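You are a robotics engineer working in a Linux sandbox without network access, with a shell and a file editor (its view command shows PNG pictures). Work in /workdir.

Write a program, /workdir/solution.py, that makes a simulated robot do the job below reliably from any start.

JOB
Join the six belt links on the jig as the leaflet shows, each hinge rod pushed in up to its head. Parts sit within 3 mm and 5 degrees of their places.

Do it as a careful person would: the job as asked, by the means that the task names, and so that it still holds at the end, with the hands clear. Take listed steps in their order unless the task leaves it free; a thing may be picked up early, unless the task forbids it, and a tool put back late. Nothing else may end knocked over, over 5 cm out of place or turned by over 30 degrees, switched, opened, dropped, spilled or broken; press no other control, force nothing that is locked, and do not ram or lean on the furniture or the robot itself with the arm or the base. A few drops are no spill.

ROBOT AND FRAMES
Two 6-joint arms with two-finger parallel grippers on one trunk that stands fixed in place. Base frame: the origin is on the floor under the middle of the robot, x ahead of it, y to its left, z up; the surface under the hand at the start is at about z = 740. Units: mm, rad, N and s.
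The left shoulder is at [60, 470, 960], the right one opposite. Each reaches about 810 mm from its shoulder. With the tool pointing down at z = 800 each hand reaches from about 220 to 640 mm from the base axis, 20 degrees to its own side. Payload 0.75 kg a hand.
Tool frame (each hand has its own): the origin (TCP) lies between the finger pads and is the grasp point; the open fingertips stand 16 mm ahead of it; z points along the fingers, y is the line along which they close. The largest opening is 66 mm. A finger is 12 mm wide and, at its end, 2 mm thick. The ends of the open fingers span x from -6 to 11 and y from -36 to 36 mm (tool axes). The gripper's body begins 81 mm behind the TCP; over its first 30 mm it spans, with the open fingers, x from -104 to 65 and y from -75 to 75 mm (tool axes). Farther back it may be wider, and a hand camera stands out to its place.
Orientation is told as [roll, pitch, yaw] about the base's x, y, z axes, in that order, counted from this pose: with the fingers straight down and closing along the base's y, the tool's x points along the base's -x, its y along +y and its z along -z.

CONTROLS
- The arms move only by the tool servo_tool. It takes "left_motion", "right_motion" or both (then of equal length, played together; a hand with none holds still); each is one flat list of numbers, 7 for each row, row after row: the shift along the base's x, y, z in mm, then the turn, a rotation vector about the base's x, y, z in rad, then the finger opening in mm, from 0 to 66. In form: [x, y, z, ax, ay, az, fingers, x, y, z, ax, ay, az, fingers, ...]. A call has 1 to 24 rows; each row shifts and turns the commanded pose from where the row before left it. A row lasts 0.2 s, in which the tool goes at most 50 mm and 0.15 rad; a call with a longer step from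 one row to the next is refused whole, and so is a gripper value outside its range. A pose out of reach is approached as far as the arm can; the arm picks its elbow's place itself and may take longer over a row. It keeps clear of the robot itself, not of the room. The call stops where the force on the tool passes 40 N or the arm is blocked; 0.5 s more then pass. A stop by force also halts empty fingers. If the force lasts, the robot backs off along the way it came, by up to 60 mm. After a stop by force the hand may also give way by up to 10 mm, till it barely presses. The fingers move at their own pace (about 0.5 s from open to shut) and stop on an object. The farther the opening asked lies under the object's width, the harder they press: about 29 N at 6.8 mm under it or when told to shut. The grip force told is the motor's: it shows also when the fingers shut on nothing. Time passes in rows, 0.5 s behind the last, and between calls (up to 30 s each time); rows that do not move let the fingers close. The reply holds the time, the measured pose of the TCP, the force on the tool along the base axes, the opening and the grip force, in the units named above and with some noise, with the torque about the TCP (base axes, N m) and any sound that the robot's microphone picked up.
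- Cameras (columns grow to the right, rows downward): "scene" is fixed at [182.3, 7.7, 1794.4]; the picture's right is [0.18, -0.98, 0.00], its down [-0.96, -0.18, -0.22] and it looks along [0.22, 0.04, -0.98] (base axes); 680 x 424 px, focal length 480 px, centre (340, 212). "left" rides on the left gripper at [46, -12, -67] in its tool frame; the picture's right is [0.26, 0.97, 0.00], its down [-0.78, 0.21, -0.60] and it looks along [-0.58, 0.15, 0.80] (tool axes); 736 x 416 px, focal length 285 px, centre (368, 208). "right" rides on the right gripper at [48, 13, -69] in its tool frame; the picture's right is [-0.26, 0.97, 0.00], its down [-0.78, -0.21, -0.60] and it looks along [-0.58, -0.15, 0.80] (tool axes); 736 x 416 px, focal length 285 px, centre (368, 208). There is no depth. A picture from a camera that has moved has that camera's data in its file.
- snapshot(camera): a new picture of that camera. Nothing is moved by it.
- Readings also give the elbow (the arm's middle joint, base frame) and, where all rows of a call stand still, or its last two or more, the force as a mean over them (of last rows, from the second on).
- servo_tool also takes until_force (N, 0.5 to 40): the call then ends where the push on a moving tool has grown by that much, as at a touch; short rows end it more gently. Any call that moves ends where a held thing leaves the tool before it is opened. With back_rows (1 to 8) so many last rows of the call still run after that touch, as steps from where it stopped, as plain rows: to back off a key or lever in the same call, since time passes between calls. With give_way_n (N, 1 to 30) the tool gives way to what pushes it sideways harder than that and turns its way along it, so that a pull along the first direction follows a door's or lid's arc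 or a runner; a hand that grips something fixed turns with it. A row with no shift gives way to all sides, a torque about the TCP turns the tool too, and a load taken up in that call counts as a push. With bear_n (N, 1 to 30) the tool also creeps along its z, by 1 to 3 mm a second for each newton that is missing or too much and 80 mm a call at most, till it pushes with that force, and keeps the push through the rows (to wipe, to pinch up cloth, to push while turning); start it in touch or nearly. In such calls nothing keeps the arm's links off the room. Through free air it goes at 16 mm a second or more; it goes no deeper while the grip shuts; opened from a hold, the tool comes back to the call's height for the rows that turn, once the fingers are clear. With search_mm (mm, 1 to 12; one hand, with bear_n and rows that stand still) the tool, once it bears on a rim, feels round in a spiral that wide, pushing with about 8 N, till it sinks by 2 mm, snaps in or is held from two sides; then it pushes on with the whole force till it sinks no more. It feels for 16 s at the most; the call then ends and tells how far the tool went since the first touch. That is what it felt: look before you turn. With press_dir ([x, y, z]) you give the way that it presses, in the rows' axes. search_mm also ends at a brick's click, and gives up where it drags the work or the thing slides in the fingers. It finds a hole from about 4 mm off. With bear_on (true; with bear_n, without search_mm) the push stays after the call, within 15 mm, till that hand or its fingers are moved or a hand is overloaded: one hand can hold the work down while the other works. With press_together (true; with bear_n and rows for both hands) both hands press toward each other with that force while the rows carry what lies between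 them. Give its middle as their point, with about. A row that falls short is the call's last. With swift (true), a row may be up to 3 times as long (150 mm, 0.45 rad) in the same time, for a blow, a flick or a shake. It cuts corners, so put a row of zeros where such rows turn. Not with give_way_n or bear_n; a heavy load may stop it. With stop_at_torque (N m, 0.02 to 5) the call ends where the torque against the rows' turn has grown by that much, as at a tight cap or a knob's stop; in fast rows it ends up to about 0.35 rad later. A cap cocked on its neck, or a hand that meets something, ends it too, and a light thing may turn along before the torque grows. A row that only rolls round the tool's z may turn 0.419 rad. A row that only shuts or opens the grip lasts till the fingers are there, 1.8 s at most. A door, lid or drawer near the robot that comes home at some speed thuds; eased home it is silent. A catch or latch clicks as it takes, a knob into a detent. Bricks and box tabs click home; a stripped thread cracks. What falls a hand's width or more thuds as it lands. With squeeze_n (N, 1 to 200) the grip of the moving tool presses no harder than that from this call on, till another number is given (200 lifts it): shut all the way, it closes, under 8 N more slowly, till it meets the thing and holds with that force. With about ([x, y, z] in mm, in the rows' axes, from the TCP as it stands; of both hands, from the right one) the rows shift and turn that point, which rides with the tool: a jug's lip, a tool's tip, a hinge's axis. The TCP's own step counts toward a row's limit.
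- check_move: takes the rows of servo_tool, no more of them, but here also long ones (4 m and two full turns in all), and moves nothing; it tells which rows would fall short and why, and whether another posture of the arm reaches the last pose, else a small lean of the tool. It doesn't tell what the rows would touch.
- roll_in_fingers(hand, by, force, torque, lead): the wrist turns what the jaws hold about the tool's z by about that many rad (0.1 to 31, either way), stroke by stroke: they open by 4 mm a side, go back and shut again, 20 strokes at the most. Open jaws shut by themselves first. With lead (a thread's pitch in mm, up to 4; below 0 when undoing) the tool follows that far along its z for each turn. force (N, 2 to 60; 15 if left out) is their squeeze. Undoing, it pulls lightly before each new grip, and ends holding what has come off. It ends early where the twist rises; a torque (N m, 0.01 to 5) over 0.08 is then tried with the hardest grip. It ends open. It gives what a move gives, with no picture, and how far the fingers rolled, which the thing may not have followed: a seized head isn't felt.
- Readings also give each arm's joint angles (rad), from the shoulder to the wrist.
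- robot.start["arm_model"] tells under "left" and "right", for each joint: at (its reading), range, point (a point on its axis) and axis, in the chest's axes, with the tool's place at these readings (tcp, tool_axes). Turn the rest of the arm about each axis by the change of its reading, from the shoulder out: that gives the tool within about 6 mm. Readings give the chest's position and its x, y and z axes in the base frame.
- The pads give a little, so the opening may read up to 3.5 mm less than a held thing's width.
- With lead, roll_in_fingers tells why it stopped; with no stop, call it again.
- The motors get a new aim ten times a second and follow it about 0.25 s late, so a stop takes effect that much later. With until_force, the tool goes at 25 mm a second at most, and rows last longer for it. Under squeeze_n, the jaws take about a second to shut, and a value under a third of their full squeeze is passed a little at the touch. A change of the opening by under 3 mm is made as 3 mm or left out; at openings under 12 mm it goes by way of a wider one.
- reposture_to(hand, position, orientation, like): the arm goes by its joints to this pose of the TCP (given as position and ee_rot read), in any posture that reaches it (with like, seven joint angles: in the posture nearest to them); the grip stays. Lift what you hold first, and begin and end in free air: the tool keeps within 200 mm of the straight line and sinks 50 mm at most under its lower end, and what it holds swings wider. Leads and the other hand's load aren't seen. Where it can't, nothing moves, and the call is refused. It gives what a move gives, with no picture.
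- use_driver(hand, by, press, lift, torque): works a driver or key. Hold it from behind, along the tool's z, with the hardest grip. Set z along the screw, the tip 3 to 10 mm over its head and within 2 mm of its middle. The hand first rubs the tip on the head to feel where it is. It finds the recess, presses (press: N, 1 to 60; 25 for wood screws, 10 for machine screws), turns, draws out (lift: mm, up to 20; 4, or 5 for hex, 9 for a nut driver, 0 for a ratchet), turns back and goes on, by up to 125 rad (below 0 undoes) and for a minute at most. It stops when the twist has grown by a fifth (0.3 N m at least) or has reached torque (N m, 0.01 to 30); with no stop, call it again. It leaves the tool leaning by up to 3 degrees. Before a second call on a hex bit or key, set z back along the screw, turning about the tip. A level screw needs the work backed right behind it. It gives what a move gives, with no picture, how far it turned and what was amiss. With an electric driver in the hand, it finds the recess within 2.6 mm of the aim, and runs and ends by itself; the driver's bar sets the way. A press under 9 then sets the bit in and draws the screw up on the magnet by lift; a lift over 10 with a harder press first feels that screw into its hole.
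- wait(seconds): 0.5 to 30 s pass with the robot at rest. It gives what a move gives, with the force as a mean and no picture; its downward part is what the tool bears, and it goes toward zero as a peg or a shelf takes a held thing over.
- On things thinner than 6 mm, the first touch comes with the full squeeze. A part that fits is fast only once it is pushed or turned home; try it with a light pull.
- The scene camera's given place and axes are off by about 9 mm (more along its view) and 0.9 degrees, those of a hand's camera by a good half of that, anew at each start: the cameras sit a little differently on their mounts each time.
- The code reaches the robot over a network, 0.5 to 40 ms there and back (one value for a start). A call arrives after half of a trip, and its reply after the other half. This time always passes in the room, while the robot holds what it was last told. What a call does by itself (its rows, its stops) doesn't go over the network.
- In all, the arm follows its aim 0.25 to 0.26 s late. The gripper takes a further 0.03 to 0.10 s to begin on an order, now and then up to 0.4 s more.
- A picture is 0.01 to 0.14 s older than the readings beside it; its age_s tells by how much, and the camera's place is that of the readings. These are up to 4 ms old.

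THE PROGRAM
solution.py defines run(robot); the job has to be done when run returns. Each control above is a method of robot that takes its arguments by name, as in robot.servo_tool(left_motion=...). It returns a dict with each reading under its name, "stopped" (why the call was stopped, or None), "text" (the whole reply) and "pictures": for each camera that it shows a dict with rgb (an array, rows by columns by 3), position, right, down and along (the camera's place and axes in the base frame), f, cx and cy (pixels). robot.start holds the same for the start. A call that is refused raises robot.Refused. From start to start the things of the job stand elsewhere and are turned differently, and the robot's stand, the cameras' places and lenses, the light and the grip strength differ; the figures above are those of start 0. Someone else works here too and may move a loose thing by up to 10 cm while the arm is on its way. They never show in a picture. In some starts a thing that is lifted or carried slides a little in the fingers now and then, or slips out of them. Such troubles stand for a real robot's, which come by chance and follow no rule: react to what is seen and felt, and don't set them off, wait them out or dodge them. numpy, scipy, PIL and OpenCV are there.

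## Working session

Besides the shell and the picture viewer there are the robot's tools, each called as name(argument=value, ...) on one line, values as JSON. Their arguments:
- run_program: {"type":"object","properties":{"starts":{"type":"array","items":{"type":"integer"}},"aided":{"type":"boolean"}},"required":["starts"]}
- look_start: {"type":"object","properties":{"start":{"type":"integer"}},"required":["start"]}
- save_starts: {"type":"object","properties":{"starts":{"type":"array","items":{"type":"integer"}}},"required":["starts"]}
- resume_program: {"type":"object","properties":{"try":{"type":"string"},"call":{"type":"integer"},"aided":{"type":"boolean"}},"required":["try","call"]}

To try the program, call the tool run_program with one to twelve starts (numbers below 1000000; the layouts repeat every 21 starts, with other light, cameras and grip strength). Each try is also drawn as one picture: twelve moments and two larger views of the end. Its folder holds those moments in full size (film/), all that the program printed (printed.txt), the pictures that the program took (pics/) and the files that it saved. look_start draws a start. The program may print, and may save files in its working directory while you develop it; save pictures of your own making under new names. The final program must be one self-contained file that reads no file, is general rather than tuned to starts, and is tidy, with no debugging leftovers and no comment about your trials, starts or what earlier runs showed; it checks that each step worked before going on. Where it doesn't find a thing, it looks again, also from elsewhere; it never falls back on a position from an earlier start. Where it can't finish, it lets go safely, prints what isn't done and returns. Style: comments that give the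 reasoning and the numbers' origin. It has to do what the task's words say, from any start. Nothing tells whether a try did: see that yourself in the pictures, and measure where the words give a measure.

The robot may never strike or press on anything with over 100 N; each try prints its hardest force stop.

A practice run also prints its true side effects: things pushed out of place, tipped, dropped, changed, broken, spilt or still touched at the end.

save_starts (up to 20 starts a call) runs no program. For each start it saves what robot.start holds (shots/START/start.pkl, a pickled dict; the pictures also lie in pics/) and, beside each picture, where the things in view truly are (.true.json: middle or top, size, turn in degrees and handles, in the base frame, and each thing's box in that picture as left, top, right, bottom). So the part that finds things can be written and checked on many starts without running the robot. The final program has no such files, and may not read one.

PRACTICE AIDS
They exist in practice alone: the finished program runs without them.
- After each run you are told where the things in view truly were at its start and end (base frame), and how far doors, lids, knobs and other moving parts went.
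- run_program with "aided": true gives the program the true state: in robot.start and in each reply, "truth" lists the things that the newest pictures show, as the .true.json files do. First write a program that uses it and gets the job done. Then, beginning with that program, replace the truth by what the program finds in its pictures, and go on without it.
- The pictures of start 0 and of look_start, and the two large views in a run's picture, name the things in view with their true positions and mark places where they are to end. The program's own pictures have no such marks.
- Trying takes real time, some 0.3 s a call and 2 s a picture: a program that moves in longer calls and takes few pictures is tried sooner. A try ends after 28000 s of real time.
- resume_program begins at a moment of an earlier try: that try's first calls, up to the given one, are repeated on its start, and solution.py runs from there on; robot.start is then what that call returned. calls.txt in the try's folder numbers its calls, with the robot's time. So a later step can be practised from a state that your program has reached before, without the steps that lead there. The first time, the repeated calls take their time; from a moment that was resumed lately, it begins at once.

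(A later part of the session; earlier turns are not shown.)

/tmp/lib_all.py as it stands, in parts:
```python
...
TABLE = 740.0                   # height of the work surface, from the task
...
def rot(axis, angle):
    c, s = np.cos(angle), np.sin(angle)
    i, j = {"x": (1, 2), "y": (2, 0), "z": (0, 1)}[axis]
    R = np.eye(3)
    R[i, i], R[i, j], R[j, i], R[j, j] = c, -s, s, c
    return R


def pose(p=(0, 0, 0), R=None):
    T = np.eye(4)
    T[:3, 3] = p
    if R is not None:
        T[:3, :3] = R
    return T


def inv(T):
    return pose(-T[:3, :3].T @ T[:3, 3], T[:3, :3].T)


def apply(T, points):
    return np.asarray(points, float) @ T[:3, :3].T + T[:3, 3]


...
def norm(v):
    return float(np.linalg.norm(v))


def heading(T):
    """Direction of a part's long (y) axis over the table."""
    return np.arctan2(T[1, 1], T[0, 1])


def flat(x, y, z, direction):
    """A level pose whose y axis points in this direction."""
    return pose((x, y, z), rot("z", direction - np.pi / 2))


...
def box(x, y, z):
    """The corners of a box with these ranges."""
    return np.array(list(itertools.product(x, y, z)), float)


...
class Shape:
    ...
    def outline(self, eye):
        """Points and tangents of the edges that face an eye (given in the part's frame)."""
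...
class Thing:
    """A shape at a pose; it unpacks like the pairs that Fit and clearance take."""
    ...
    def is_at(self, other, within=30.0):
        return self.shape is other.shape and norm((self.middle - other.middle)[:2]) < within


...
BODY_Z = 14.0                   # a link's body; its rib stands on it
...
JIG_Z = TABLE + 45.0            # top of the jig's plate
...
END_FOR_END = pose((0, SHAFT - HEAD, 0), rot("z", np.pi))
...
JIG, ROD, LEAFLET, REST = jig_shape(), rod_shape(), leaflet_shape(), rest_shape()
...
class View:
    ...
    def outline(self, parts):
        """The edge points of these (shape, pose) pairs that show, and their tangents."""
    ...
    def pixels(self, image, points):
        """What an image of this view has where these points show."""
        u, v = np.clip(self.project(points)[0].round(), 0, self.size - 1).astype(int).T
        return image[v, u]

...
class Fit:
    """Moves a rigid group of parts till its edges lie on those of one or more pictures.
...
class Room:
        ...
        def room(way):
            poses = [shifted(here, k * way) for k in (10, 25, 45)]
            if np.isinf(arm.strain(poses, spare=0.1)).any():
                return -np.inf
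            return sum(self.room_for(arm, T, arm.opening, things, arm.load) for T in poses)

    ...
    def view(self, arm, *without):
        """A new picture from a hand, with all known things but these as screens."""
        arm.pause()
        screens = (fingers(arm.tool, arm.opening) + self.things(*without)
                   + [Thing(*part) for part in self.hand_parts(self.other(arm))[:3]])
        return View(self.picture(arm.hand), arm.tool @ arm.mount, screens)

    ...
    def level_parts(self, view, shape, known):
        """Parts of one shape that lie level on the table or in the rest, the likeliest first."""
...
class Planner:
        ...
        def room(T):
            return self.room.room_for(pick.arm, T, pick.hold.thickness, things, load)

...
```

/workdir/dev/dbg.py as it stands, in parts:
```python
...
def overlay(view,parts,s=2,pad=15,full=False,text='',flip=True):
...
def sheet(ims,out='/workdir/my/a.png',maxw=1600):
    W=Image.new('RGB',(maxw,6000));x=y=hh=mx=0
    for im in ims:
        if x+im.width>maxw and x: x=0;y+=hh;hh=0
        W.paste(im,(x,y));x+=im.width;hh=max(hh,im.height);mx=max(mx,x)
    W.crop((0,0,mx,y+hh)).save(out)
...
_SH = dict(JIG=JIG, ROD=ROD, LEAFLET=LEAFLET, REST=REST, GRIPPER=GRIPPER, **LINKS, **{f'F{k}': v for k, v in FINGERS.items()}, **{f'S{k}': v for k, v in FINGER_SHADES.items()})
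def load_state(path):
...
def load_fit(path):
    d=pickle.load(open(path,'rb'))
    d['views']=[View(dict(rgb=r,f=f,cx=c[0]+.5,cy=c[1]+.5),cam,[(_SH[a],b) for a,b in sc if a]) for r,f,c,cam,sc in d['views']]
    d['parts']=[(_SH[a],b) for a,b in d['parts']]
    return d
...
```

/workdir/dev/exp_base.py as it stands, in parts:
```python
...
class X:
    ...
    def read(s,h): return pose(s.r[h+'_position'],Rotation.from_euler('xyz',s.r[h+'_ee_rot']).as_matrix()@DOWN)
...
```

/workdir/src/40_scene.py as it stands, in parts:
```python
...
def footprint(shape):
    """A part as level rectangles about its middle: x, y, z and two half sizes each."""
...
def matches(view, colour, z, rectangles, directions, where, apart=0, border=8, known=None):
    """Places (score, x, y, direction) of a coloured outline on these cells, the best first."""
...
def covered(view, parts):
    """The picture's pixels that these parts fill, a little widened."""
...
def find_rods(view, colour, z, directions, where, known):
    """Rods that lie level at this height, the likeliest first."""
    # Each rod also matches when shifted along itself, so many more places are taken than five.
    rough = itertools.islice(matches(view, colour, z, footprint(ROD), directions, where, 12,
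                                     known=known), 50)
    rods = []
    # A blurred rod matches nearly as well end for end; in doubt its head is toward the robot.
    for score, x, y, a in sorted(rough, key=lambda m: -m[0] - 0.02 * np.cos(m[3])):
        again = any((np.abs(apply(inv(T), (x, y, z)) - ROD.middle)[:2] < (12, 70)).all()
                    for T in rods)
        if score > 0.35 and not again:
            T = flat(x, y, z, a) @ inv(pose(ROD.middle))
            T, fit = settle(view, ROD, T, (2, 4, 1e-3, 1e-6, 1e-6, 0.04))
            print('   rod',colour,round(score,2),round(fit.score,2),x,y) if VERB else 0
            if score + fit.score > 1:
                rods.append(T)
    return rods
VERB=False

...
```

```bash
cd /workdir; cat src/80_links.py src/85_rods.py src/90_search.py src/95_run.py
```

```text
# ---------------------------------------------------------------- taking and setting down

def look_closely(room, pick, doubt, earlier=None):
    """Ties the hand to the part that it is about to take, which also shows that it is there.

    An earlier view, from farther off, makes the part's distance surer.
    """
    arm, thing = pick.arm, pick.thing
    view = room.view(arm, thing)
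    tilt = 0.06 if thing.askew else 0.02
    sigma = (doubt, doubt, doubt / 2, tilt, 1e-6 if thing.shape is ROD else tilt, doubt / 120)
    fit = Fit([view], [thing], thing.T, sigma, search=4 if doubt > 3 else 1)
    if fit.score < 0.45 or fit.count < 40:
        room.lost.append(thing)
        raise Mishap("the part isn't where it was")
    seen = fit.move @ thing.T
    if earlier:
        both = Fit([view, earlier], [(thing.shape, seen)], seen, sigma)
        seen = both.move @ seen if both.score > fit.score - 0.1 else seen
    # The turn on the table is the part's own, as is the tilt of one that lies askew; the rest
    # is the arm's and the map's error.
    turn = (seen[:3, :3] @ thing.T[:3, :3].T if thing.askew
            else rot("z", heading(seen) - heading(thing.T)))
    before, thing.T = thing.T, pose(thing.T[:3, 3], turn @ thing.T[:3, :3])
    pick.tool, pick.way = thing.T @ inv(before) @ pick.tool, turn @ pick.way
    arm.correct(thing.T @ inv(seen) @ arm.tool)
    view.follow(thing.T @ inv(seen))
    return view


def check_link_in_hand(room, arm, needed=True):
    """Measures how a link sits in the fingers, where it can slide and tip but not turn."""
    view = room.view(arm)
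    held = arm.tool @ arm.load.T
    for wider in (1, 2.5):
        fit = Fit([view], [(arm.load.shape, held)], arm.tool @ pose(FINGER_TIP),
                  wider * np.array((3, 1, 3, 0.02, 0.07, 0.02)), search=3)
        if fit.score > 0.45 and fit.count > 40:
            arm.load.T = inv(arm.tool) @ fit.move @ held
            view.screens.append((arm.load.shape, fit.move @ held))
            return view
    if needed or arm.opening < 2:
        raise Mishap("the link isn't in the fingers")
    return view


def take(room, pick):
    """Grips a part and lifts it clear."""
    arm, way = pick.arm, pick.way
    room.travel(arm, shifted(pick.tool, -HOVER * way), pick.width)
    view = look_closely(room, pick, 8)
    arm.allow_for_lag()
    # 24 mm short of the hold the fingertips are still clear of the part.
    arm.approach(shifted(pick.tool, -24 * pick.way), pick.way, 3)
    look_closely(room, pick, 2, view)
    slack = (pick.width - pick.hold.thickness) / 2
    if not arm.approach(shifted(pick.tool, -24 * pick.way), pick.way, min(slack / 3, 2)):
        raise Mishap("the hand doesn't settle over the part")
    arm.go([pick.tool], pace=5)
    if arm.tip_height(pick.tool) > 3:       # lower down, it may be the table that holds it off
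        arm.creep(pick.tool, tolerance=2)
    arm.grip(0)
    # A part that has yet to come round to the fingers reads wider, till it is lifted.
    if not arm.holds(pick.hold.thickness, 1.5 if pick.hold.square and not pick.thing.askew else 8):
        arm.grip(pick.width)
        arm.go([shifted(pick.tool, -24 * pick.way)], pace=8)
        room.lost.append(pick.thing)
        raise Mishap("the fingers have missed the part")
    room.forget(pick.thing)
    arm.load = Thing(pick.thing.shape, inv(pick.hold.T))
    out = shifted(arm.tool, pick.slide + 3 * UP)
    if pick.slide.any():
        arm.creep(out)
    arm.go([arm.raised(out, 25)], pace=8)
    if not arm.holds(pick.hold.thickness):
        raise Mishap("the part hasn't come up with the fingers")


def let_go(arm):
    """Opens the fingers and takes them straight up."""
    arm.grip(OPENING)
    arm.load = None
    arm.go([arm.raised(arm.true_pose(arm.goal), HOVER)], pace=10)


def set_on_table(room, arm, place):
    room.travel(arm, shifted(place @ inv(arm.load.T), 35 * UP))
    view = None if arm.load.shape is ROD else check_link_in_hand(room, arm, needed=False)
    room.sight_jig(arm, view)
    tool = place @ inv(arm.load.T)
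    arm.allow_for_lag()
    arm.approach(shifted(tool, 15 * UP), -UP, 3)
    # The soft joints make 2 mm too deep a light push, but the fingers stay off the table.
    arm.go([shifted(tool, -min(arm.tip_height(tool) - 0.5, 2) * UP)], pace=4)
    let_go(arm)


def lower_into_slot(room, arm, seat):
    """Lowers the held link onto its teeth; tells whether it went all the way down.

    Its knuckles pass those of its neighbour with 2 mm to spare, from 14 mm over the plate on.
    """
    for height, tolerance in ((30, 2.5), (18, 2.0), (18, 0.9)):
        if height < 30:
            room.sight_jig(arm, check_link_in_hand(room, arm), doubt=(1, 0.005))
        tool, middle = seat @ inv(arm.load.T), arm.load.T[:3, 3]
        arm.approach(shifted(tool, height * UP), -UP, tolerance, middle)
    arm.go([shifted(tool, -1.5 * UP)], pace=3)
    if arm.miss(tool, middle)[2] > -2:
        return True
    arm.go([shifted(tool, 40 * UP)], pace=8)
    return False


def seat_link(room, arm):
    """Sets the held link into the next slot, and checks that it lies there."""
    seat = room.jig.T @ SLOTS[len(room.belt)]
    link = Thing(arm.load.shape, seat)
    # From right over the slot the camera sees little of the jig, so it first looks from the front.
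    for back, up in ((55, 35), (35, 45), (75, 60), (15, 45)):
        stand = seat @ pose((0, -back, up)) @ inv(arm.load.T)
        if np.isfinite(arm.strain(stand)) and room.room_for(
                arm, stand, arm.opening, room.things(), arm.load) > 12:
            room.travel(arm, stand)
            if room.sight_jig(arm, check_link_in_hand(room, arm)):
                break
    else:
        raise Mishap("the jig doesn't show past the link")
    room.travel(arm, shifted(seat @ inv(arm.load.T), 45 * UP))
    arm.allow_for_lag()
    if not any(lower_into_slot(room, arm, seat) for _ in range(4)):
        raise Mishap("the link doesn't go down onto its teeth")
    let_go(arm)
    room.loose.append(link)
    room.lost.append(link)      # till it is seen to lie right
    view = room.view(arm)
    room.sight_jig(arm, view, doubt=(1, 0.005))
    view.screens.remove(link)
    fit = Fit([view], [link], seat, (2, 2, 2, 0.04, 0.04, 0.04), search=2)
    off = offset(seat, fit.move @ seat)
    if fit.score < 0.45 or norm(off[:3]) > 3.5 or norm(off[3:]) > 0.06:
        raise Mishap("the link lies askew on the jig")
    room.forget(link)
    room.lost.remove(link)
    room.belt.append(link)


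def move_a_link(room, planner):
    pick, place = planner.next_link_move()
    if pick is None:
        raise Mishap(f"no {BELT[len(room.belt)]} link is to be had")
    planner.failed.append(pick.tool)
    take(room, pick)
    check_link_in_hand(room, pick.arm)
    planner.failed.pop()
    if place is None:
        seat_link(room, pick.arm)
    else:
        set_on_table(room, pick.arm, place)


# ---------------------------------------------------------------- rods

POINT = np.array([0.0, SHAFT, 0.0])


def drawn_out(home, back):
    return home @ pose((0, -back, 0))


def post_watcher(room, planner, arm, home, way):
    """Brings the other hand's camera to the mouth of a hinge, clear of this hand's way."""
    watcher = room.other(arm)
    busy = [(GRIPPER, T) for T in way] + fingers(way[0], OPENING) + room.hand_parts(arm)
    for T in planner.lookouts(watcher, apply(home, (0, -25, 0)), busy)[:4]:
        if room.try_to_travel(watcher, T, OPEN) and room.sight_jig(watcher):
            return
    raise Mishap("the hinge can't be watched")


def check_rod_in_hand(room, arm, loose=1.0):
    """Measures the held rod with both cameras; its own sees it only between the fingers."""
    own = room.view(arm)
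    room.sight_jig(arm, own, (0.7, 0.003))
    views = [room.view(room.other(arm)), own]
    if not room.sight_jig(room.other(arm), views[0], (1, 0.005)):
        raise Mishap("the belt has been disturbed")
    held = arm.tool @ arm.load.T
    for wider in (loose, 3):
        # Between the pads it can slide and tip, but hardly turn aside.
        fit = Fit(views, [(ROD, held)], held @ pose((0, -HEAD / 2, 0)),
                  wider * np.array((0.7, 2.5, 1.5, 0.04, 1e-6, 0.012)), search=3)
        if fit.score > 0.55 and fit.count > 30:
            arm.load.T = inv(arm.tool) @ fit.move @ held
            return
    raise Mishap("the rod isn't in the fingers")


def start_rod(room, arm, home, aside):
    """Lines the rod up and puts its point into the first knuckle; tells whether it went in.

    The point finds the countersunk hole from 2.7 mm off. Its place is least sure along the
    watcher's line of sight, so that is the way in which it is aimed so many mm aside.
    """
    def tool(back):
        return drawn_out(home, back) @ inv(arm.load.T)

    watcher = room.other(arm)
    sight = apply(inv(home), (watcher.tool @ watcher.mount)[:3, 3]) * (1, 0, 1)
    home = home @ pose(aside * sight / norm(sight))
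    for tolerance in (1.5, 0.7, 0.7, 0.7, 0.7):
        arm.approach(tool(SHAFT + 6), home[:3, 1], tolerance, apply(arm.load.T, POINT))
        check_rod_in_hand(room, arm)
        off = offset(drawn_out(home, 6), arm.tool @ arm.load.T @ pose(POINT))
        if norm(off[[0, 2]]) < 1 and norm(off[[3, 5]]) < 0.025:
            break
    arm.go([tool(SHAFT - 9)], pace=3)
    check_rod_in_hand(room, arm)
    off = offset(home, arm.tool @ arm.load.T @ pose(POINT))
    if off[1] > 5 and norm(off[[0, 2]]) < 3:
        return True
    arm.go([shifted(arm.true_pose(arm.goal), -30 * home[:3, 1])], pace=6)
    return False


def thread(room, planner, arm, hinge, home):
    """Puts the held rod into a hinge, as far as the hand can take it, and lets go."""
    def tool(back):
        return drawn_out(home, back) @ inv(arm.load.T)

    # On the hinge's axis the fingers hide most of the belt from their camera; not so higher up.
    room.travel(arm, arm.raised(tool(SHAFT + 30), 40))
    room.sight_jig(arm)
    room.travel(arm, tool(SHAFT + 30))
    arm.allow_for_lag()
    post_watcher(room, planner, arm, home, [tool(back) for back in (SHAFT + 30, 60, 0)])
    check_rod_in_hand(room, arm, loose=2)
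    if not any(start_rod(room, arm, home, aside) for aside in (0, 0, 2, -2)):
        raise Mishap("the rod doesn't go into its hinge")
    room.hinged[hinge] = rod = Thing(ROD, drawn_out(home, SHAFT - 9))
    try:
        for back in (SHAFT - 22, SHAFT - 36, SHAFT - THREADED, 20, 8, 0):
            if back < SHAFT - THREADED and (np.isinf(arm.strain(tool(back - 4), spare=0.3))
                                            or room.room_for(arm, tool(back), arm.opening,
                                                             room.things(rod)) < 0.5):
                break
            # The soft joints make 3 mm too far a push of some 5 N on the head.
            arm.go([tool(back or -3)], pace=3)
            rod.T = drawn_out(home, back)
            if norm(arm.miss(tool(back), arm.load.T[:3, 3])) > 5:
                break
    finally:
        arm.grip(OPENING)
        arm.load = None
        arm.go([shifted(arm.true_pose(arm.goal), -30 * home[:3, 1] + 10 * UP)], pace=8)
    check_hinge(room, room.other(arm), hinge)


def check_hinge(room, watcher, hinge):
    """Notes whether a rod is in this hinge, and how far it stands out."""
    home = room.jig.T @ HINGES[hinge]
    view = room.view(watcher, room.hinged[hinge])
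    if not room.sight_jig(watcher, view, (1, 0.005)):
        raise Mishap("the belt has been disturbed")
    best = (0, None)
    for back in range(0, 80, 13):
        T = drawn_out(home, back)
        fit = Fit([view], [(ROD, T)], T @ pose((0, back, 0)), (0.5, 6, 0.5, 0.03, 1e-6, 0.03), 1)
        head = apply(fit.move @ T, [(0, y, 0) for y in (-15, -9, -3)])
        # A part of the shaft fits anywhere, so the more of the rod is explained, the better.
        if view.share_of("orange", head) > 0.4 and fit.count * (fit.score - 0.5) > best[0]:
            best = (fit.count * (fit.score - 0.5), fit.move @ T)
    if best[1] is None:
        room.lost.append(room.hinged.pop(hinge))
        raise Mishap("the rod has fallen out of its hinge")
    room.hinged[hinge].T = best[1]
    if offset(home, best[1])[1] > -1.2:
        room.closed.add(hinge)


def push_home(room, planner, hinge):
    """Pushes a rod that stands out with the shut fingertips, and looks at it again."""
    rod = room.hinged[hinge]
    back = max(-offset(room.jig.T @ HINGES[hinge], rod.T)[1], 0)
    runs = planner.runs(hinge, ROD_PUSHES, (back + 35, 0), 0, [rod])
    if not runs:
        raise Mishap("no hand reaches the rod's head")
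    _, arm, hold, home = runs[0]
    way = [drawn_out(home, b) @ hold.T for b in (back + 35, back, 0)]
    room.travel(arm, arm.raised(way[0], 40), 0)
    if not room.sight_jig(arm):
        raise Mishap("the belt doesn't show from before it")
    post_watcher(room, planner, arm, home, way)
    check_hinge(room, room.other(arm), hinge)
    if hinge in room.closed:
        return
    back = max(-offset(home, rod.T)[1], 0)
    room.travel(arm, drawn_out(home, back + 35) @ hold.T)
    arm.allow_for_lag()
    arm.approach(drawn_out(home, back + 8) @ hold.T, home[:3, 1], 1.2)
    arm.go([drawn_out(home, -5) @ hold.T], pace=3)
    rod.T = home
    arm.go([drawn_out(home, 35) @ hold.T], pace=8, width=0)
    check_hinge(room, room.other(arm), hinge)


def move_a_rod(room, planner):
    hinge = min(set(range(len(HINGES))) - room.closed)
    if hinge in room.hinged:
        return push_home(room, planner, hinge)
    pick, home, place = planner.next_rod_move(hinge)
    if pick is None:
        raise Mishap("no rod is to be had")
    planner.failed.append(pick.tool)
    take(room, pick)
    planner.failed.pop()
    if place is None:
        thread(room, planner, pick.arm, hinge, home)
    else:
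        set_on_table(room, pick.arm, place)


# ---------------------------------------------------------------- looking for missing parts

def look_for(room, planner, shapes, point, guesses=(), sides=1):
    """Looks at a point from a hand, from up to so many sides; tells whether a part lies there."""
    for arm, T in planner.overlooks(point)[:sides]:
        room.park(room.other(arm))
        if not room.try_to_travel(arm, T, OPEN):
            continue
        view = room.view(arm, *room.lying_about(*shapes))
        room.sight_jig(arm, view)
        placed = room.belt + list(room.hinged.values())
        known = covered(view, [room.jig] + room.leaflet + placed)
        found = [thing for shape in shapes for thing in find_strays(view, shape, guesses, known)
                 if not any(thing.is_at(other, 12) for other in placed)]
        for thing in found:
            # A single picture gives a part's height to some 5 mm, and its tilt to 0.07 rad.
            level = room.resting(view, thing)
            if norm(offset(level.T, thing.T) / np.repeat((8, 0.12), 3)) < 1:
                thing.T = level.T
            else:
                thing.askew = True
            for other in room.loose:
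                if other.is_at(thing):
                    room.forget(other)
            room.loose.append(thing)
            room.spotted.append(thing)
        if any(norm((thing.middle - point)[:2]) < 70 for thing in found):
            return True
    return False


def search(room, planner):
    """Looks closely where parts were lost, and then all over the table while one is missing."""
    while room.lost:
        thing = room.lost.pop()
        point = np.r_[thing.middle[:2], TABLE + 25]
        # It has fallen about straight down, onto the table, the jig or the belt.
        guesses = [flat(*thing.T[:2, 3], z, heading(thing.T))
                   for z in (TABLE + 5, JIG_Z + 5, JIG_Z + 25)]
        if not look_for(room, planner, [thing.shape], point, guesses, sides=3):
            room.ghosts.append(thing)
            for other in room.loose:
                if other.is_at(thing):
                    room.forget(other)
    # From where the hand looks, its camera shows some 200 mm square of the table well.
    grid = (slice(None, None, int(180 / CELL)),) * 2
    points = [np.r_[p, TABLE + 25] for p in PLAN[grid][room.table[grid] > 0]]
    for point in sorted(points, key=lambda p: norm(p - room.jig.T[:3, 3])):
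        missing = [shape for shape in PARTS if room.lacks(shape)]
        if missing:
            look_for(room, planner, missing, point)
    room.park(*room.arms)


# ---------------------------------------------------------------- the job

PATIENCE = 10       # moves in a row that may pass without a link seated or a rod home


def free_the_hands(room, planner):
    """After a mishap: draws the fingers back, and sets down what a hand still holds."""
    for arm in room.arms:
        arm.pause()
        if arm.load and arm.opening < 2:
            room.lost.append(Thing(arm.load.shape, arm.tool @ arm.load.T))
            arm.load = None
        room.withdraw(arm)
        arm.local = np.zeros(6)     # it may stem from the very picture that misled
    for arm in room.arms:
        if arm.load:
            room.park(room.other(arm))
            places = planner.places_for(arm)
            if not places:
                raise Mishap("there is no room to set the part down")
            set_on_table(room, arm, places[room.mishaps % len(places)])
    # Whatever went wrong may have moved what the hands had found.
    room.lost += [thing for thing in room.spotted if thing not in room.lost]
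    room.spotted = []


def get_ready(room):
    """Ties the cameras to the hands and the hands to the table, as far as that isn't done."""
    for arm in room.arms:
        if arm.mount is None:
            room.calibrate(arm)
    room.survey()
    for arm in room.arms:
        if not arm.sightings:
            room.get_bearings(arm)
            room.survey()


def work(room, planner):
    """One move at a time, each planned on a new look at the table."""
    idle, upset, hopeless = 0, False, []
    while idle < PATIENCE and len(room.closed) < len(HINGES):
        done = len(room.belt) + len(room.closed)
        try:
            if upset:
                free_the_hands(room, planner)
                upset, hopeless = False, []
            get_ready(room)
            if room.lost or any(room.lacks(shape) for shape in PARTS if shape not in hopeless):
                search(room, planner)
                hopeless = [shape for shape in PARTS if room.lacks(shape)]
            (move_a_link if len(room.belt) < len(BELT) else move_a_rod)(room, planner)
        except (Mishap, room.robot.Refused) as mishap:
            print("Trying again:", mishap)
            room.mishaps, upset = room.mishaps + 1, True
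        idle = 0 if len(room.belt) + len(room.closed) > done else idle + 1


def finish(room, planner):
    """Leaves both hands empty and clear of everything."""
    try:
        if len(room.closed) < len(HINGES):
            free_the_hands(room, planner)
    except (Mishap, room.robot.Refused) as mishap:
        print("Setting the part down where it is:", mishap)
    for arm in room.arms:
        try:
            if arm.load:
                lowest = apply(arm.tool @ arm.load.T, arm.load.shape.skin)[:, 2].min()
                # 12 N is over the friction that shows in the force reading.
                arm.move([shifted(arm.tool, (TABLE - lowest) * UP)], pace=4, until_force=12)
                let_go(arm)
            room.park(arm)
        except (Mishap, room.robot.Refused) as mishap:
            print(f"The {arm.hand} hand isn't clear:", mishap)


def run(robot):
    room = Room(robot)
    planner = Planner(room)
    work(room, planner)
    finish(room, planner)
    for slot in range(len(room.belt), len(BELT)):
        print(f"Not done: link {slot + 1} from the left ({BELT[slot]}) isn't on the jig.")
    for hinge in sorted(set(range(len(HINGES))) - room.closed):
        print(f"Not done: the rod of hinge {hinge + 1} from the left isn't home.")
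    if len(room.closed) == len(HINGES):
        print("Done: the six links are joined, and each rod was seen to be in up to its head.")
```

```bash
cd /workdir; cat dev/dbg.py; cat dev/sub.py; ls dev; grep -l strays runs/*/log.txt; du -sh runs; df -h . | tail -1
```

```text
import sys,glob,pickle,time
import numpy as np
np.set_printoptions(precision=2,suppress=True,linewidth=220)
def lib():
    g={}
    src=''.join(open(f).read() for f in sorted(glob.glob('/workdir/src/*.py')))
    open('/tmp/lib_all.py','w').write(src)
    exec(compile(src,'/tmp/lib_all.py','exec'),g); return g
globals().update({k:v for k,v in lib().items() if not k.startswith('__')})
from PIL import Image,ImageDraw
def overlay(view,parts,s=2,pad=15,full=False,text='',flip=True):
    P,T=view.outline(parts); uv=view.project(P)[0]
    if len(P)==0: full=True
    a=np.zeros(2,int) if full else np.maximum(uv.min(0)-pad,0).astype(int); b=view.size if full else np.minimum(uv.max(0)+pad,view.size).astype(int)
    im=Image.fromarray(view.rgb[a[1]:b[1],a[0]:b[0]].astype('u1')); im=im.resize((int(im.width*s),int(im.height*s)),Image.BICUBIC); d=ImageDraw.Draw(im)
    if len(P):
        gap,st=view.nearest_edges(uv,view.normals(P,T),2)
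        for p,e,w in zip((uv-a+.5)*s,gap,st): d.rectangle([p[0]-(s>1.5),p[1]-(s>1.5),p[0],p[1]],fill='cyan' if w<view.faint else 'lime' if abs(e)<.8 else 'red')
    if flip: im=im.rotate(180)
    ImageDraw.Draw(im).text((2,2),text,fill='magenta'); return im
def sheet(ims,out='/workdir/my/a.png',maxw=1600):
    W=Image.new('RGB',(maxw,6000));x=y=hh=mx=0
    for im in ims:
        if x+im.width>maxw and x: x=0;y+=hh;hh=0
        W.paste(im,(x,y));x+=im.width;hh=max(hh,im.height);mx=max(mx,x)
    W.crop((0,0,mx,y+hh)).save(out)
R0=np.diag([-1.,1,-1])
def readpose(r,h): return pose(r[h+'_position'],Rotation.from_euler('xyz',r[h+'_ee_rot']).as_matrix()@R0)
def survey(i): return pickle.load(open(glob.glob(f'/workdir/runs/00[56]_start{i}/log.pkl')[0],'rb'))
_SH = dict(JIG=JIG, ROD=ROD, LEAFLET=LEAFLET, REST=REST, GRIPPER=GRIPPER, **LINKS, **{f'F{k}': v for k, v in FINGERS.items()}, **{f'S{k}': v for k, v in FINGER_SHADES.items()})
def load_state(path):
    memo = {}
    def u(o):
        if isinstance(o, tuple) and isinstance(o[0], str) and o[0] == 'T': return Thing(_SH[o[1]], o[2]) if len(o) == 3 else memo.setdefault(o[4], Thing(_SH[o[1]], o[2], o[3]))
        if isinstance(o, tuple) and isinstance(o[0], str) and o[0] == 'A':
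            a = Arm.__new__(Arm); vars(a).update({k: u(v) for k, v in o[1].items()}); a.robot = None; return a
        if isinstance(o, list): return [u(v) for v in o]
        if isinstance(o, dict): return {k: u(v) for k, v in o.items()}
        return o
    room = Room.__new__(Room); vars(room).update(u(pickle.load(open(path, 'rb')))); room.robot = None
    if 'links' in vars(room): room.loose = vars(room).pop('links') + vars(room).pop('rods'); room.spotted = []; room.ghosts = []; room.lost = []
    return room
def load_fit(path):
    d=pickle.load(open(path,'rb'))
    d['views']=[View(dict(rgb=r,f=f,cx=c[0]+.5,cy=c[1]+.5),cam,[(_SH[a],b) for a,b in sc if a]) for r,f,c,cam,sc in d['views']]
    d['parts']=[(_SH[a],b) for a,b in d['parts']]
    return d
import json
def pic(path):
    j=json.load(open(path[:-3]+'json')); j['rgb']=np.array(Image.open(path).convert('RGB')); return j
def scene_at(run,call):
    """the scene picture taken at (or last before) this call"""
    n=sum(1 for l in open(run+'/calls.txt') if int(l.split()[0])<=call and 'snapshot' in l)
    ps=sorted(glob.glob(run+'/pics/*.png')); last={}
    return ps
def sub(path, old, new):
    s=open(path).read()
    assert s.count(old)==1, (path, old, s.count(old))
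    open(path,'w').write(s.replace(old,new))
build.sh
dbg.py
exp1.py
exp2.py
exp3.py
exp_base.py
exp_body.py
exp_entry.py
exp_park.py
fing.py
hooks.py
kin.py
plan_test.py
resume_rods.py
rodplan_test.py
sub.py
survey_test.py
t.py
t2.py
vis0.py
runs/019_start20/log.txt
runs/019_start22/log.txt
runs/019_start25/log.txt
runs/019_start28/log.txt
runs/019_start38/log.txt
runs/019_start52/log.txt
13G	runs
/dev/vda        252G   14G   68G  18% /
```

```bash
cd /workdir; for f in $(grep -l strays runs/*/log.txt); do echo $f $(grep -c strays $f); done; grep -n "strays\|MISHAP" runs/019_start38/log.txt | cut -c1-220 | head -60
```

```text
runs/019_start20/log.txt 1
runs/019_start22/log.txt 2
runs/019_start25/log.txt 5
runs/019_start28/log.txt 3
runs/019_start38/log.txt 93
runs/019_start52/log.txt 20
177:[314|677]     fit86 strays orange [352.9 -37.  755.1] tilt 48 hd 78 [355.7 -53.  747. ] tilt 1 hd -68 [367.2 -10.8 797.8] tilt 7 hd -65
186:[332|728] MISHAP the fingers have missed the part ['run', 'work', 'move_a_rod', 'take', 'take']
190:[344|764]     fit91 strays orange [354.  -54.3 746.3] tilt 2 hd -71 [ 433.4 -258.9  771.4] tilt 0 hd 3 [ 430.7 -180.1  767.9] tilt 0 hd 3 [ 431.9 -219.7  769.9] tilt 0 hd 3 [ 452.6 -300.4  767.9] tilt 9 hd -4 [ 397.7
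193:[352|800]     fit93 strays orange [354.2 -52.1 748.6] tilt 3 hd -70 [ 425.5 -202.6  780.8] tilt 13 hd -16 [ 423.6 -232.5  785.4] tilt 11 hd -16 [ 451.5 -324.6  754.7] tilt 0 hd 4 [ 445.  -281.8  754.5] tilt 2 hd 6
196:[355|808]     fit95 strays orange [354.5 -52.9 747.4] tilt 3 hd -70 [ 434.9 -226.5  763.5] tilt 2 hd 6 [ 428.9 -245.4  778.6] tilt 13 hd -17 [ 432.8 -186.2  762.6] tilt 4 hd -2 [ 449.9 -322.2  755.5] tilt 0 hd 2
205:[373|862] MISHAP the fingers have missed the part ['run', 'work', 'move_a_rod', 'take', 'take']
209:[384|892]     fit101 strays orange [ 436.8 -296.7  769.8] tilt 1 hd 4 [ 433.9 -257.4  771.5] tilt 3 hd 0 [ 432.1 -215.7  768. ] tilt 2 hd 5 [ 429.7 -175.6  768.3] tilt 2 hd 5
212:[387|902]     fit104 strays orange [355.  -54.2 747.5] tilt 1 hd -70 [ 430.3 -177.6  768.5] tilt 0 hd 3 [ 432.8 -217.6  767.8] tilt 0 hd 3 [ 434.5 -257.   769.2] tilt 5 hd -1 [ 443.1 -306.8  741.3] tilt 1 hd 4 [ 416.
215:[390|910]     fit107 strays orange [355.3 -56.3 749.4] tilt 0 hd -70 [ 430.1 -177.9  769.2] tilt 1 hd 4 [ 434.5 -257.2  769. ] tilt 5 hd -0 [ 428.2 -218.5  772.1] tilt 77 hd -122 [ 432.5 -217.6  768.6] tilt 0 hd 3 [ 
218:[393|920]     fit109 strays orange [354.2 -54.1 745.9] tilt 0 hd -71 [ 431.3 -256.5  774.2] tilt 4 hd -1 [ 428.9 -179.5  771.3] tilt 1 hd 3 [ 432.  -219.6  770. ] tilt 0 hd 3 [ 509.8 -309.9  751.8] tilt 20 hd 167 [ 4
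221:[396|930]     fit112 strays orange [354.2 -58.4 752.1] tilt 1 hd -70 [ 431.3 -217.9  769.6] tilt 1 hd 3 [ 429.2 -177.5  768.9] tilt 0 hd 3 [ 433.6 -257.4  768.9] tilt 5 hd -0 [ 436.1 -297.9  768.5] tilt 0 hd 3
261:[465|1093] MISHAP the part isn't where it was ['work', 'move_a_rod', 'take', 'take', 'look_closely']
265:[477|1128]     fit140 strays orange [ 434.4 -256.7  770.1] tilt 4 hd -0 [ 437.3 -296.4  768.3] tilt 0 hd 3 [ 430.3 -175.5  767.4] tilt 1 hd 4 [ 437.4 -204.3  747.4] tilt 11 hd -3
268:[480|1137]     fit143 strays orange [ 432.7 -216.9  769.2] tilt 0 hd 3 [ 437.6 -296.8  768.4] tilt 0 hd 3 [ 434.8 -256.5  769.5] tilt 5 hd -0
270:[483|1146]     fit145 strays orange [ 434.4 -256.6  769.4] tilt 4 hd -1 [ 436.1 -295.9  771.9] tilt 2 hd 2 [ 432.8 -217.4  767.2] tilt 0 hd 3 [ 430.6 -177.3  767.4] tilt 0 hd 3 [ 397.5 -254.4  778.5] tilt 3 hd -2
273:[486|1154]     fit148 strays orange [ 430.8 -177.2  767.5] tilt 0 hd 3 [ 433.1 -217.   766.7] tilt 0 hd 3 [ 434.7 -256.7  767.8] tilt 4 hd -1 [ 437.  -297.1  768.3] tilt 1 hd 3 [ 432.  -256.8  762.2] tilt 75 hd -174
276:[489|1162]     fit150 strays orange [ 435.6 -298.2  770. ] tilt 0 hd 3 [ 429.8 -178.3  768.4] tilt 0 hd 3 [ 432.1 -218.4  768. ] tilt 0 hd 3 [ 434.5 -258.6  765.1] tilt 8 hd -3
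279:[492|1172]     fit153 strays orange [ 434.7 -256.3  768.1] tilt 5 hd -1 [ 437.2 -296.6  766.8] tilt 1 hd 3 [ 438.4 -250.7  752.1] tilt 63 hd -146 [ 433.4 -215.1  765.2] tilt 1 hd 2
282:[495|1181]     fit156 strays orange [ 430.  -177.8  768.7] tilt 0 hd 3 [ 432.6 -217.5  767.4] tilt 1 hd 3 [ 434.4 -257.4  767.7] tilt 5 hd -1 [ 437.8 -298.7  764.3] tilt 4 hd 2 [ 434.8 -296.4  780.7] tilt 59 hd 172
285:[498|1191]     fit158 strays orange [ 434.5 -259.3  768.1] tilt 5 hd -1 [ 434.8 -298.1  772.1] tilt 1 hd 3 [ 432.5 -219.9  767.5] tilt 7 hd 2 [ 429.9 -179.4  767.9] tilt 7 hd 3 [ 429.1 -258.2  772.1] tilt 53 hd 154 [
288:[506|1227]     fit160 strays orange [ 400.  -153.5  797.9] tilt 42 hd 122 [ 426.4 -175.4  773.1] tilt 11 hd -9 [ 426.5 -240.1  781.9] tilt 0 hd -8 [ 438.  -268.5  761.9] tilt 5 hd -15 [ 510.5 -316.7  755.5] tilt 1 hd
291:[513|1262] MISHAP the right arm can't reach ['take', '_app', 'approach', 'go', 'move']
295:[523|1291]     fit164 strays orange [ 432.  -215.1  768. ] tilt 2 hd 5 [ 433.8 -256.4  770.7] tilt 3 hd -0 [ 436.4 -295.9  769.2] tilt 0 hd 3 [ 429.6 -175.6  769. ] tilt 1 hd 4
297:[526|1299]     fit166 strays orange [ 438.1 -297.1  766.5] tilt 0 hd 3 [ 433.3 -217.   766.8] tilt 0 hd 3 [ 435.4 -256.7  766.9] tilt 5 hd -0 [ 431.1 -175.8  765. ] tilt 2 hd 5
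300:[529|1308]     fit169 strays orange [ 433.2 -217.7  767.1] tilt 0 hd 3 [ 430.6 -178.7  769.3] tilt 1 hd 4 [ 438.  -298.1  765.6] tilt 1 hd 3 [ 435.1 -257.5  767.6] tilt 5 hd -1
302:[532|1318]     fit171 strays orange [ 434.  -256.1  768.2] tilt 4 hd -1 [ 434.7 -294.5  774.5] tilt 3 hd 2 [ 432.6 -216.7  765.8] tilt 0 hd 3 [ 430.3 -176.7  767.2] tilt 1 hd 3
305:[535|1327]     fit173 strays orange [ 436.2 -299.4  769.9] tilt 0 hd 3 [ 434.2 -259.2  768.6] tilt 5 hd -1 [ 433.3 -259.7  768.6] tilt 61 hd 146 [ 434.2 -220.4  763.9] tilt 2 hd 4 [ 431.  -179.4  766.5] tilt 3 hd 3
308:[543|1363]     fit175 strays orange [ 413.1 -162.2  790.8] tilt 41 hd 123 [ 431.9 -183.5  764.7] tilt 7 hd -4 [ 425.8 -208.   778.9] tilt 13 hd -14 [ 445.8 -321.9  755.9] tilt 3 hd 7 [ 457.7 -277.1  757.4] tilt 1 hd 
311:[551|1398]     fit178 strays orange [ 432.6 -216.9  766.1] tilt 1 hd 3 [ 437.8 -298.3  763.6] tilt 8 hd 3 [ 435.  -257.1  765.6] tilt 6 hd -1 [ 434.3 -173.9  761.6] tilt 1 hd 3 [ 439.  -218.2  776.2] tilt 52 hd -152
314:[554|1407]     fit181 strays orange [ 434.3 -256.5  767.2] tilt 5 hd -1 [ 445.8 -293.2  745.5] tilt 8 hd 2 [ 423.7 -262.1  783.1] tilt 65 hd -139 [ 435.1 -211.4  757.4] tilt 4 hd 2
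317:[562|1441] MISHAP the part isn't where it was ['work', 'move_a_rod', 'take', 'take', 'look_closely']
321:[573|1473]     fit185 strays orange [ 429.6 -177.2  769.9] tilt 1 hd 3 [ 432.  -216.9  769.1] tilt 0 hd 3 [ 433.8 -256.4  770.5] tilt 4 hd -1 [ 436.4 -296.8  769.8] tilt 0 hd 3
324:[576|1482]     fit188 strays orange [ 434.1 -257.1  768.4] tilt 5 hd -1 [ 432.9 -216.5  766.4] tilt 0 hd 3 [ 437.8 -297.2  765.4] tilt 1 hd 3 [ 453.1 -250.9  747.5] tilt 50 hd -162
327:[579|1491]     fit191 strays orange [ 433.6 -257.   771.2] tilt 3 hd 0 [ 436.5 -296.5  768.9] tilt 0 hd 3 [ 431.4 -218.1  771.9] tilt 2 hd 2 [ 429.3 -177.   769.8] tilt 0 hd 3
330:[582|1500]     fit194 strays orange [ 432.2 -217.   768.7] tilt 0 hd 3 [ 434.  -256.9  769.5] tilt 4 hd -0 [ 436.8 -297.   768. ] tilt 0 hd 3
333:[585|1509]     fit197 strays orange [ 430.1 -177.3  767.4] tilt 0 hd 3 [ 434.9 -257.2  766.5] tilt 6 hd -1 [ 432.2 -217.6  767.9] tilt 0 hd 3 [ 436.  -297.9  768.4] tilt 13 hd 1 [ 413.8 -223.6  786.1] tilt 69 hd -140
336:[588|1518]     fit200 strays orange [ 441.7 -296.5  771.7] tilt 7 hd 0 [ 429.8 -177.9  769.9] tilt 0 hd 3 [ 435.  -257.6  766.9] tilt 6 hd -1 [ 432.  -217.8  770.3] tilt 1 hd 3 [ 395.9 -254.2  782.7] tilt 7 hd -2
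339:[591|1527]     fit202 strays orange [ 434.9 -298.9  772.5] tilt 1 hd 3 [ 433.2 -259.2  770.8] tilt 5 hd -1 [ 429.4 -179.9  769.5] tilt 1 hd 3 [ 434.2 -221.1  762.1] tilt 2 hd 3 [ 406.3 -215.1  826.4] tilt 61 hd -9 [ 
342:[599|1564]     fit204 strays orange [ 421.1 -171.2  782.2] tilt 42 hd 123 [ 431.2 -183.6  764.2] tilt 11 hd -8 [ 434.7 -225.5  763.4] tilt 3 hd -1 [ 440.6 -313.8  760.2] tilt 2 hd -1
351:[616|1616] MISHAP the fingers have missed the part ['run', 'work', 'move_a_rod', 'take', 'take']
355:[627|1646]     fit210 strays orange [ 433.9 -256.5  769.6] tilt 4 hd -0 [ 436.6 -296.3  768.4] tilt 0 hd 3 [ 432.  -216.1  768.5] tilt 1 hd 4 [ 429.8 -175.3  767.8] tilt 2 hd 5
358:[630|1656]     fit213 strays orange [ 429.7 -177.1  769.1] tilt 0 hd 3 [ 433.8 -256.8  769.6] tilt 4 hd -1 [ 432.1 -217.   768.4] tilt 0 hd 3 [ 436.4 -297.2  769. ] tilt 0 hd 3
361:[633|1665]     fit216 strays orange [ 429.8 -177.6  768.8] tilt 0 hd 3 [ 433.9 -257.   770.2] tilt 4 hd -1 [ 432.3 -217.6  767.8] tilt 0 hd 3 [ 435.3 -296.   774.4] tilt 3 hd 2
364:[636|1674]     fit218 strays orange [ 435.2 -298.3  771.2] tilt 0 hd 3 [ 430.1 -178.9  767.6] tilt 1 hd 3 [ 433.6 -258.5  769.2] tilt 5 hd -1 [ 433.  -219.6  764.4] tilt 9 hd 2
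366:[639|1684]     fit220 strays orange [ 449.  -255.6  784.4] tilt 23 hd -6 [ 436.3 -298.6  768.5] tilt 2 hd 2 [ 443.6 -179.5  777. ] tilt 22 hd 8 [ 436.8 -217.6  754.7] tilt 1 hd 3
369:[642|1692]     fit223 strays orange [ 430.9 -219.   768.9] tilt 0 hd 3 [ 434.9 -298.7  767.7] tilt 0 hd 3 [ 432.4 -258.7  770. ] tilt 4 hd -1
372:[645|1701]     fit226 strays orange [ 430.9 -219.4  768.1] tilt 0 hd 3 [ 433.4 -258.8  766.8] tilt 5 hd -1 [ 436.  -299.5  765.4] tilt 1 hd 3 [ 430.8 -178.2  765.8] tilt 1 hd 3
374:[648|1710]     fit228 strays orange [ 429.  -179.2  767.3] tilt 1 hd 3 [ 431.7 -219.2  765.2] tilt 2 hd 3 [ 432.8 -259.6  767.4] tilt 6 hd -1 [ 434.9 -300.4  767.5] tilt 2 hd 3 [ 432.6 -301.1  766.8] tilt 62 hd 165
380:[658|1746] MISHAP the right arm can't reach ['take', '_app', 'approach', 'go', 'move']
384:[667|1776]     fit233 strays orange 
387:[670|1783]     fit236 strays orange 
390:[677|1810]     fit238 strays orange 
393:[680|1819]     fit240 strays orange [ 417.  -222.7  786.3] tilt 2 hd -7 [ 402.8 -126.6  800. ] tilt 12 hd -19 [ 446.1 -248.6  753.9] tilt 3 hd 11 [ 502.8 -304.2  749.7] tilt 9 hd 162 [ 450.3 -335.3  753.7] tilt 1 hd 
395:[683|1839] MISHAP the right hand finds no free way ['work', 'move_a_rod', 'take', 'take', 'travel']
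399:[693|1870]     fit243 strays orange [ 431.7 -217.9  771.6] tilt 1 hd 2 [ 436.4 -296.5  770.4] tilt 1 hd 4 [ 434.  -255.4  768.1] tilt 1 hd 1 [ 429.5 -177.9  771.2] tilt 0 hd 4 [ 397.2 -255.7  769.3] tilt 9 hd 5
402:[696|1878]     fit246 strays orange [ 433.5 -256.9  771.1] tilt 4 hd -0 [ 436.4 -296.4  768.7] tilt 0 hd 3 [ 431.6 -217.   770. ] tilt 1 hd 4 [ 429.5 -175.5  767.9] tilt 2 hd 5
404:[699|1887]     fit248 strays orange [ 431.9 -218.3  769. ] tilt 1 hd 4 [ 429.6 -178.   767.9] tilt 0 hd 3 [ 434.4 -257.5  767.7] tilt 5 hd -1 [ 436.5 -297.8  768.9] tilt 1 hd 3
407:[702|1897]     fit250 strays orange [ 432.9 -257.5  770.8] tilt 4 hd -1 [ 431.6 -218.9  768.5] tilt 0 hd 3 [ 430.  -178.6  766.6] tilt 1 hd 3 [ 443.8 -298.9  768.2] tilt 7 hd -1 [ 392.2 -249.3  790.9] tilt 7 hd -5
410:[705|1906]     fit253 strays orange [ 429.5 -178.3  769.2] tilt 0 hd 3 [ 435.9 -298.2  768.1] tilt 0 hd 3 [ 431.8 -217.8  768. ] tilt 0 hd 3 [ 433.6 -257.5  767.2] tilt 6 hd -1
419:[725|1958] MISHAP the fingers have missed the part ['run', 'work', 'move_a_rod', 'take', 'take']
```

```bash
cd /workdir; cat > /tmp/e.py <<'EOF'
import sys; sys.path.insert(0,'dev')
from sub import sub
s=open('src/40_scene.py').read()
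s=s.replace("            print('   rod',colour,round(score,2),round(fit.score,2),x,y) if VERB else 0\n","")
s=s[:s.index("VERB=False")]+'''

def rough_strays(view, shape, table, known):
    """Level poses at which a part's colour shows, a little over the table and over the jig."""
    directions = np.radians(np.arange(0, 360 if shape is ROD else 180, 7.5))
    rough = [(score, flat(x, y, z, a) @ inv(pose(shape.middle)))
             for z in (TABLE + 15, JIG_Z + 15) for score, x, y, a in itertools.islice(matches(
                 view, shape.colour, z, footprint(shape), directions, table > 0, 40, known=known), 4)]
    poses = [T for score, T in sorted(rough, key=lambda r: -r[0]) if score > 0.25]
    return poses + [T @ END_FOR_END for T in poses if shape is ROD]


def find_stray(view, shape, starts, alike):
    """The part that best fits a close picture near one of these poses, however it lies.

    It is none of the parts alike. The result is a list, which is empty if there is no such part.
    """
    rod, eye = shape is ROD, view.camera[:3, 3]
    spine = [(0, y, 0) for y in range(-15, 75, 5)] if rod else box((-9, 9), (-30, 0, 30), [BODY_Z])
    # Seen from one side, a rod fits nearly as well much nearer or farther.
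    paint = view.paint(shape.colour) * (1 - covered(view, alike * rod))
    best = (0, [])
    for T in starts:
        for share in (1, 0.3):
            sigma = share * np.array((15, 15, 12, 0.2, 1e-6 if rod else 0.2, 0.13))
            fit = Fit([view], [(shape, T)], T @ pose(shape.middle), sigma, search=2)
            T = fit.move @ T
        if rod:
            T = flat(*T[:3, 3], heading(T)) @ pose(R=rot("x", np.arcsin(T[2, 1])))
        thing = Thing(shape, T)
        showing = fit.count / len(shape.outline(apply(inv(T), eye))[0])
        # Most of it has to show, from near and in its colour; it can't be on end or in the table.
        if (showing > 0.6 and norm(thing.middle - eye) < 360 and T[2, 2] > 0.6
                and view.pixels(paint, apply(T, spine)).mean() > 0.4
                and apply(T, shape.skin)[:, 2].min() > TABLE - 12
                and not any(thing.is_at(other, 12) for other in alike)):
            best = max(best, ((fit.score - 0.6) * showing, [thing]), key=lambda b: b[0])
        if best[0] > 0.15:
            break
    return best[1]

'''
open('src/40_scene.py','w').write(s)
EOF
python /tmp/e.py; cat > dev/stray_test.py <<'EOF'
import sys; sys.path.insert(0,'dev')
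from dbg import *
import dbg,re,os
def room_for_fit(path):
    run=os.path.dirname(path); n=int(os.path.basename(path)[1:-4])
    call=next(int(l[1:].split('|')[0]) for l in open(run+'/log.txt') if f'fit{n} strays' in l)
    st=max((int(s.split('_')[-1][:-4]) for s in glob.glob(run+'/state_*.pkl') if int(s.split('_')[-1][:-4])<=call))
    return load_state(f'{run}/state_{st}.pkl')
log=[]
F0=Fit.__init__
def F(s,views,parts,pivot,sigma,search=0):
    F0(s,views,parts,pivot,sigma,search); log.append(s)
Fit.__init__=F
def desc(t): return f"{t.T[:3,3].round(0)} tilt {np.degrees(np.arccos(np.clip(t.T[2,2],-1,1))):.0f} hd {np.degrees(heading(t.T)):.0f}"
ims=[]
for path in sys.argv[1:]:
    d=load_fit(path); view=d['views'][0]; shape=dbg._SH[d['shape']]; room=room_for_fit(path)
    t0=time.time()
    alike=[t for t in room.belt+list(room.hinged.values()) if t.shape is shape]
    fixed=room.leaflet+[room.jig]*(shape.colour=='white')
    found=[]
    for level in room.level_parts(view,shape,covered(view,alike+fixed)):
        r=find_stray(view,shape,[level.T],alike+found); found+=r
        print('   level',desc(level),'->',[desc(t) for t in r],round(log[-1].score,2),log[-1].count)
    t1=time.time()
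    st=rough_strays(view,shape,room.table,covered(view,alike+fixed+found))
    r=find_stray(view,shape,st,alike+found)
    print(path,shape.colour,'askew',len(st),[desc(t) for t in r],'time',round(t1-t0,1),round(time.time()-t1,1))
    ims.append(overlay(view,[tuple(t) for t in found+r] or [(shape,pose())],s=1,full=True,text=path[5:]))
sheet(ims,maxw=1500)
EOF
grep -H "strays" runs/019_start2[0258]/log.txt | cut -c1-200
python dev/stray_test.py runs/019_start20/f055.pkl runs/019_start22/f062.pkl runs/019_start22/f104.pkl runs/019_start25/f039.pkl runs/019_start28/f035.pkl runs/019_start38/f086.pkl runs/019_start38/f093.pkl runs/019_start38/f160.pkl
```

```text
runs/019_start20/log.txt:[201|447]     fit55 strays yellow [399.1 454.9 738.2] tilt 1 hd 96
runs/019_start22/log.txt:[267|618]     fit62 strays yellow [405.8  59.9 737.6] tilt 1 hd 92
runs/019_start22/log.txt:[448|1037]     fit104 strays blue [363.6 113.  737.9] tilt 1 hd 72
runs/019_start25/log.txt:[150|360]     fit39 strays blue [499.7 417.2 740.4] tilt 1 hd 49 [614.3 319.3 738.4] tilt 1 hd 163
runs/019_start25/log.txt:[153|368]     fit41 strays blue [500.  416.4 740.7] tilt 1 hd 48
runs/019_start25/log.txt:[157|379]     fit44 strays blue [501.2 416.3 738.4] tilt 1 hd 48 [615.5 317.9 737. ] tilt 1 hd 162
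runs/019_start25/log.txt:[227|539]     fit62 strays blue [497.7 416.1 737.2] tilt 0 hd 48
runs/019_start25/log.txt:[230|545]     fit64 strays yellow [303.9 375.1 739.8] tilt 1 hd 66
runs/019_start28/log.txt:[134|328]     fit35 strays blue [620.1 304.2 733.3] tilt 1 hd 132 [454.6 406.2 736.6] tilt 0 hd 91
runs/019_start28/log.txt:[137|335]     fit37 strays blue [619.4 308.5 738.8] tilt 0 hd 132
runs/019_start28/log.txt:[141|346]     fit40 strays blue [455.1 411.  739. ] tilt 1 hd 90
   level [398. 455. 740.] tilt 0 hd 96 -> ['[399. 455. 738.] tilt 1 hd 96'] 0.76 394
runs/019_start20/f055.pkl yellow askew 0 [] time 1.0 1.0
   level [405.  60. 740.] tilt 0 hd 93 -> ['[406.  60. 738.] tilt 1 hd 92'] 0.76 508
runs/019_start22/f062.pkl yellow askew 0 [] time 0.9 1.0
   level [363. 113. 740.] tilt 0 hd 72 -> ['[364. 113. 738.] tilt 1 hd 72'] 0.79 463
runs/019_start22/f104.pkl blue askew 0 [] time 0.8 1.0
   level [500. 417. 740.] tilt 0 hd 48 -> ['[500. 417. 740.] tilt 1 hd 49'] 0.66 502
   level [612. 319. 740.] tilt 0 hd 163 -> ['[614. 319. 738.] tilt 1 hd 163'] 0.6 504
runs/019_start25/f039.pkl blue askew 0 [] time 1.0 1.0
   level [454. 406. 740.] tilt 0 hd 91 -> ['[455. 406. 737.] tilt 0 hd 91'] 0.75 441
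   level [615. 305. 740.] tilt 0 hd 132 -> ['[620. 304. 733.] tilt 1 hd 132'] 0.75 499
runs/019_start28/f035.pkl blue askew 0 [] time 0.9 0.9
   level [355. -56. 746.] tilt 2 hd -69 -> [] 0.81 75
runs/019_start38/f086.pkl orange askew 10 ['[372. -86. 748.] tilt 23 hd 100'] time 2.3 2.4
   level [ 431. -179.  769.] tilt 0 hd 3 -> ['[ 431. -180.  769.] tilt 0 hd 3'] 0.81 126
   level [ 433. -219.  769.] tilt 0 hd 3 -> [] 0.81 126
   level [ 437. -299.  769.] tilt 0 hd 3 -> [] 0.77 128
   level [ 435. -259.  769.] tilt 0 hd 3 -> [] 0.85 127
   level [355. -54. 746.] tilt 2 hd -70 -> ['[355. -53. 747.] tilt 2 hd -70'] 0.96 126
runs/019_start38/f093.pkl orange askew 16 ['[ 422. -195.  786.] tilt 14 hd -18'] time 2.6 3.1
   level [ 430. -179.  769.] tilt 0 hd 3 -> ['[ 430. -179.  769.] tilt 0 hd 3'] 0.79 126
   level [ 432. -220.  769.] tilt 0 hd 3 -> ['[ 433. -220.  769.] tilt 0 hd 3'] 0.78 126
   level [ 434. -258.  769.] tilt 0 hd -8 -> ['[ 434. -258.  769.] tilt 4 hd -2'] 0.8 126
   level [ 437. -300.  769.] tilt 0 hd 3 -> [] 0.77 126
runs/019_start38/f160.pkl orange askew 14 [] time 2.5 2.8
```

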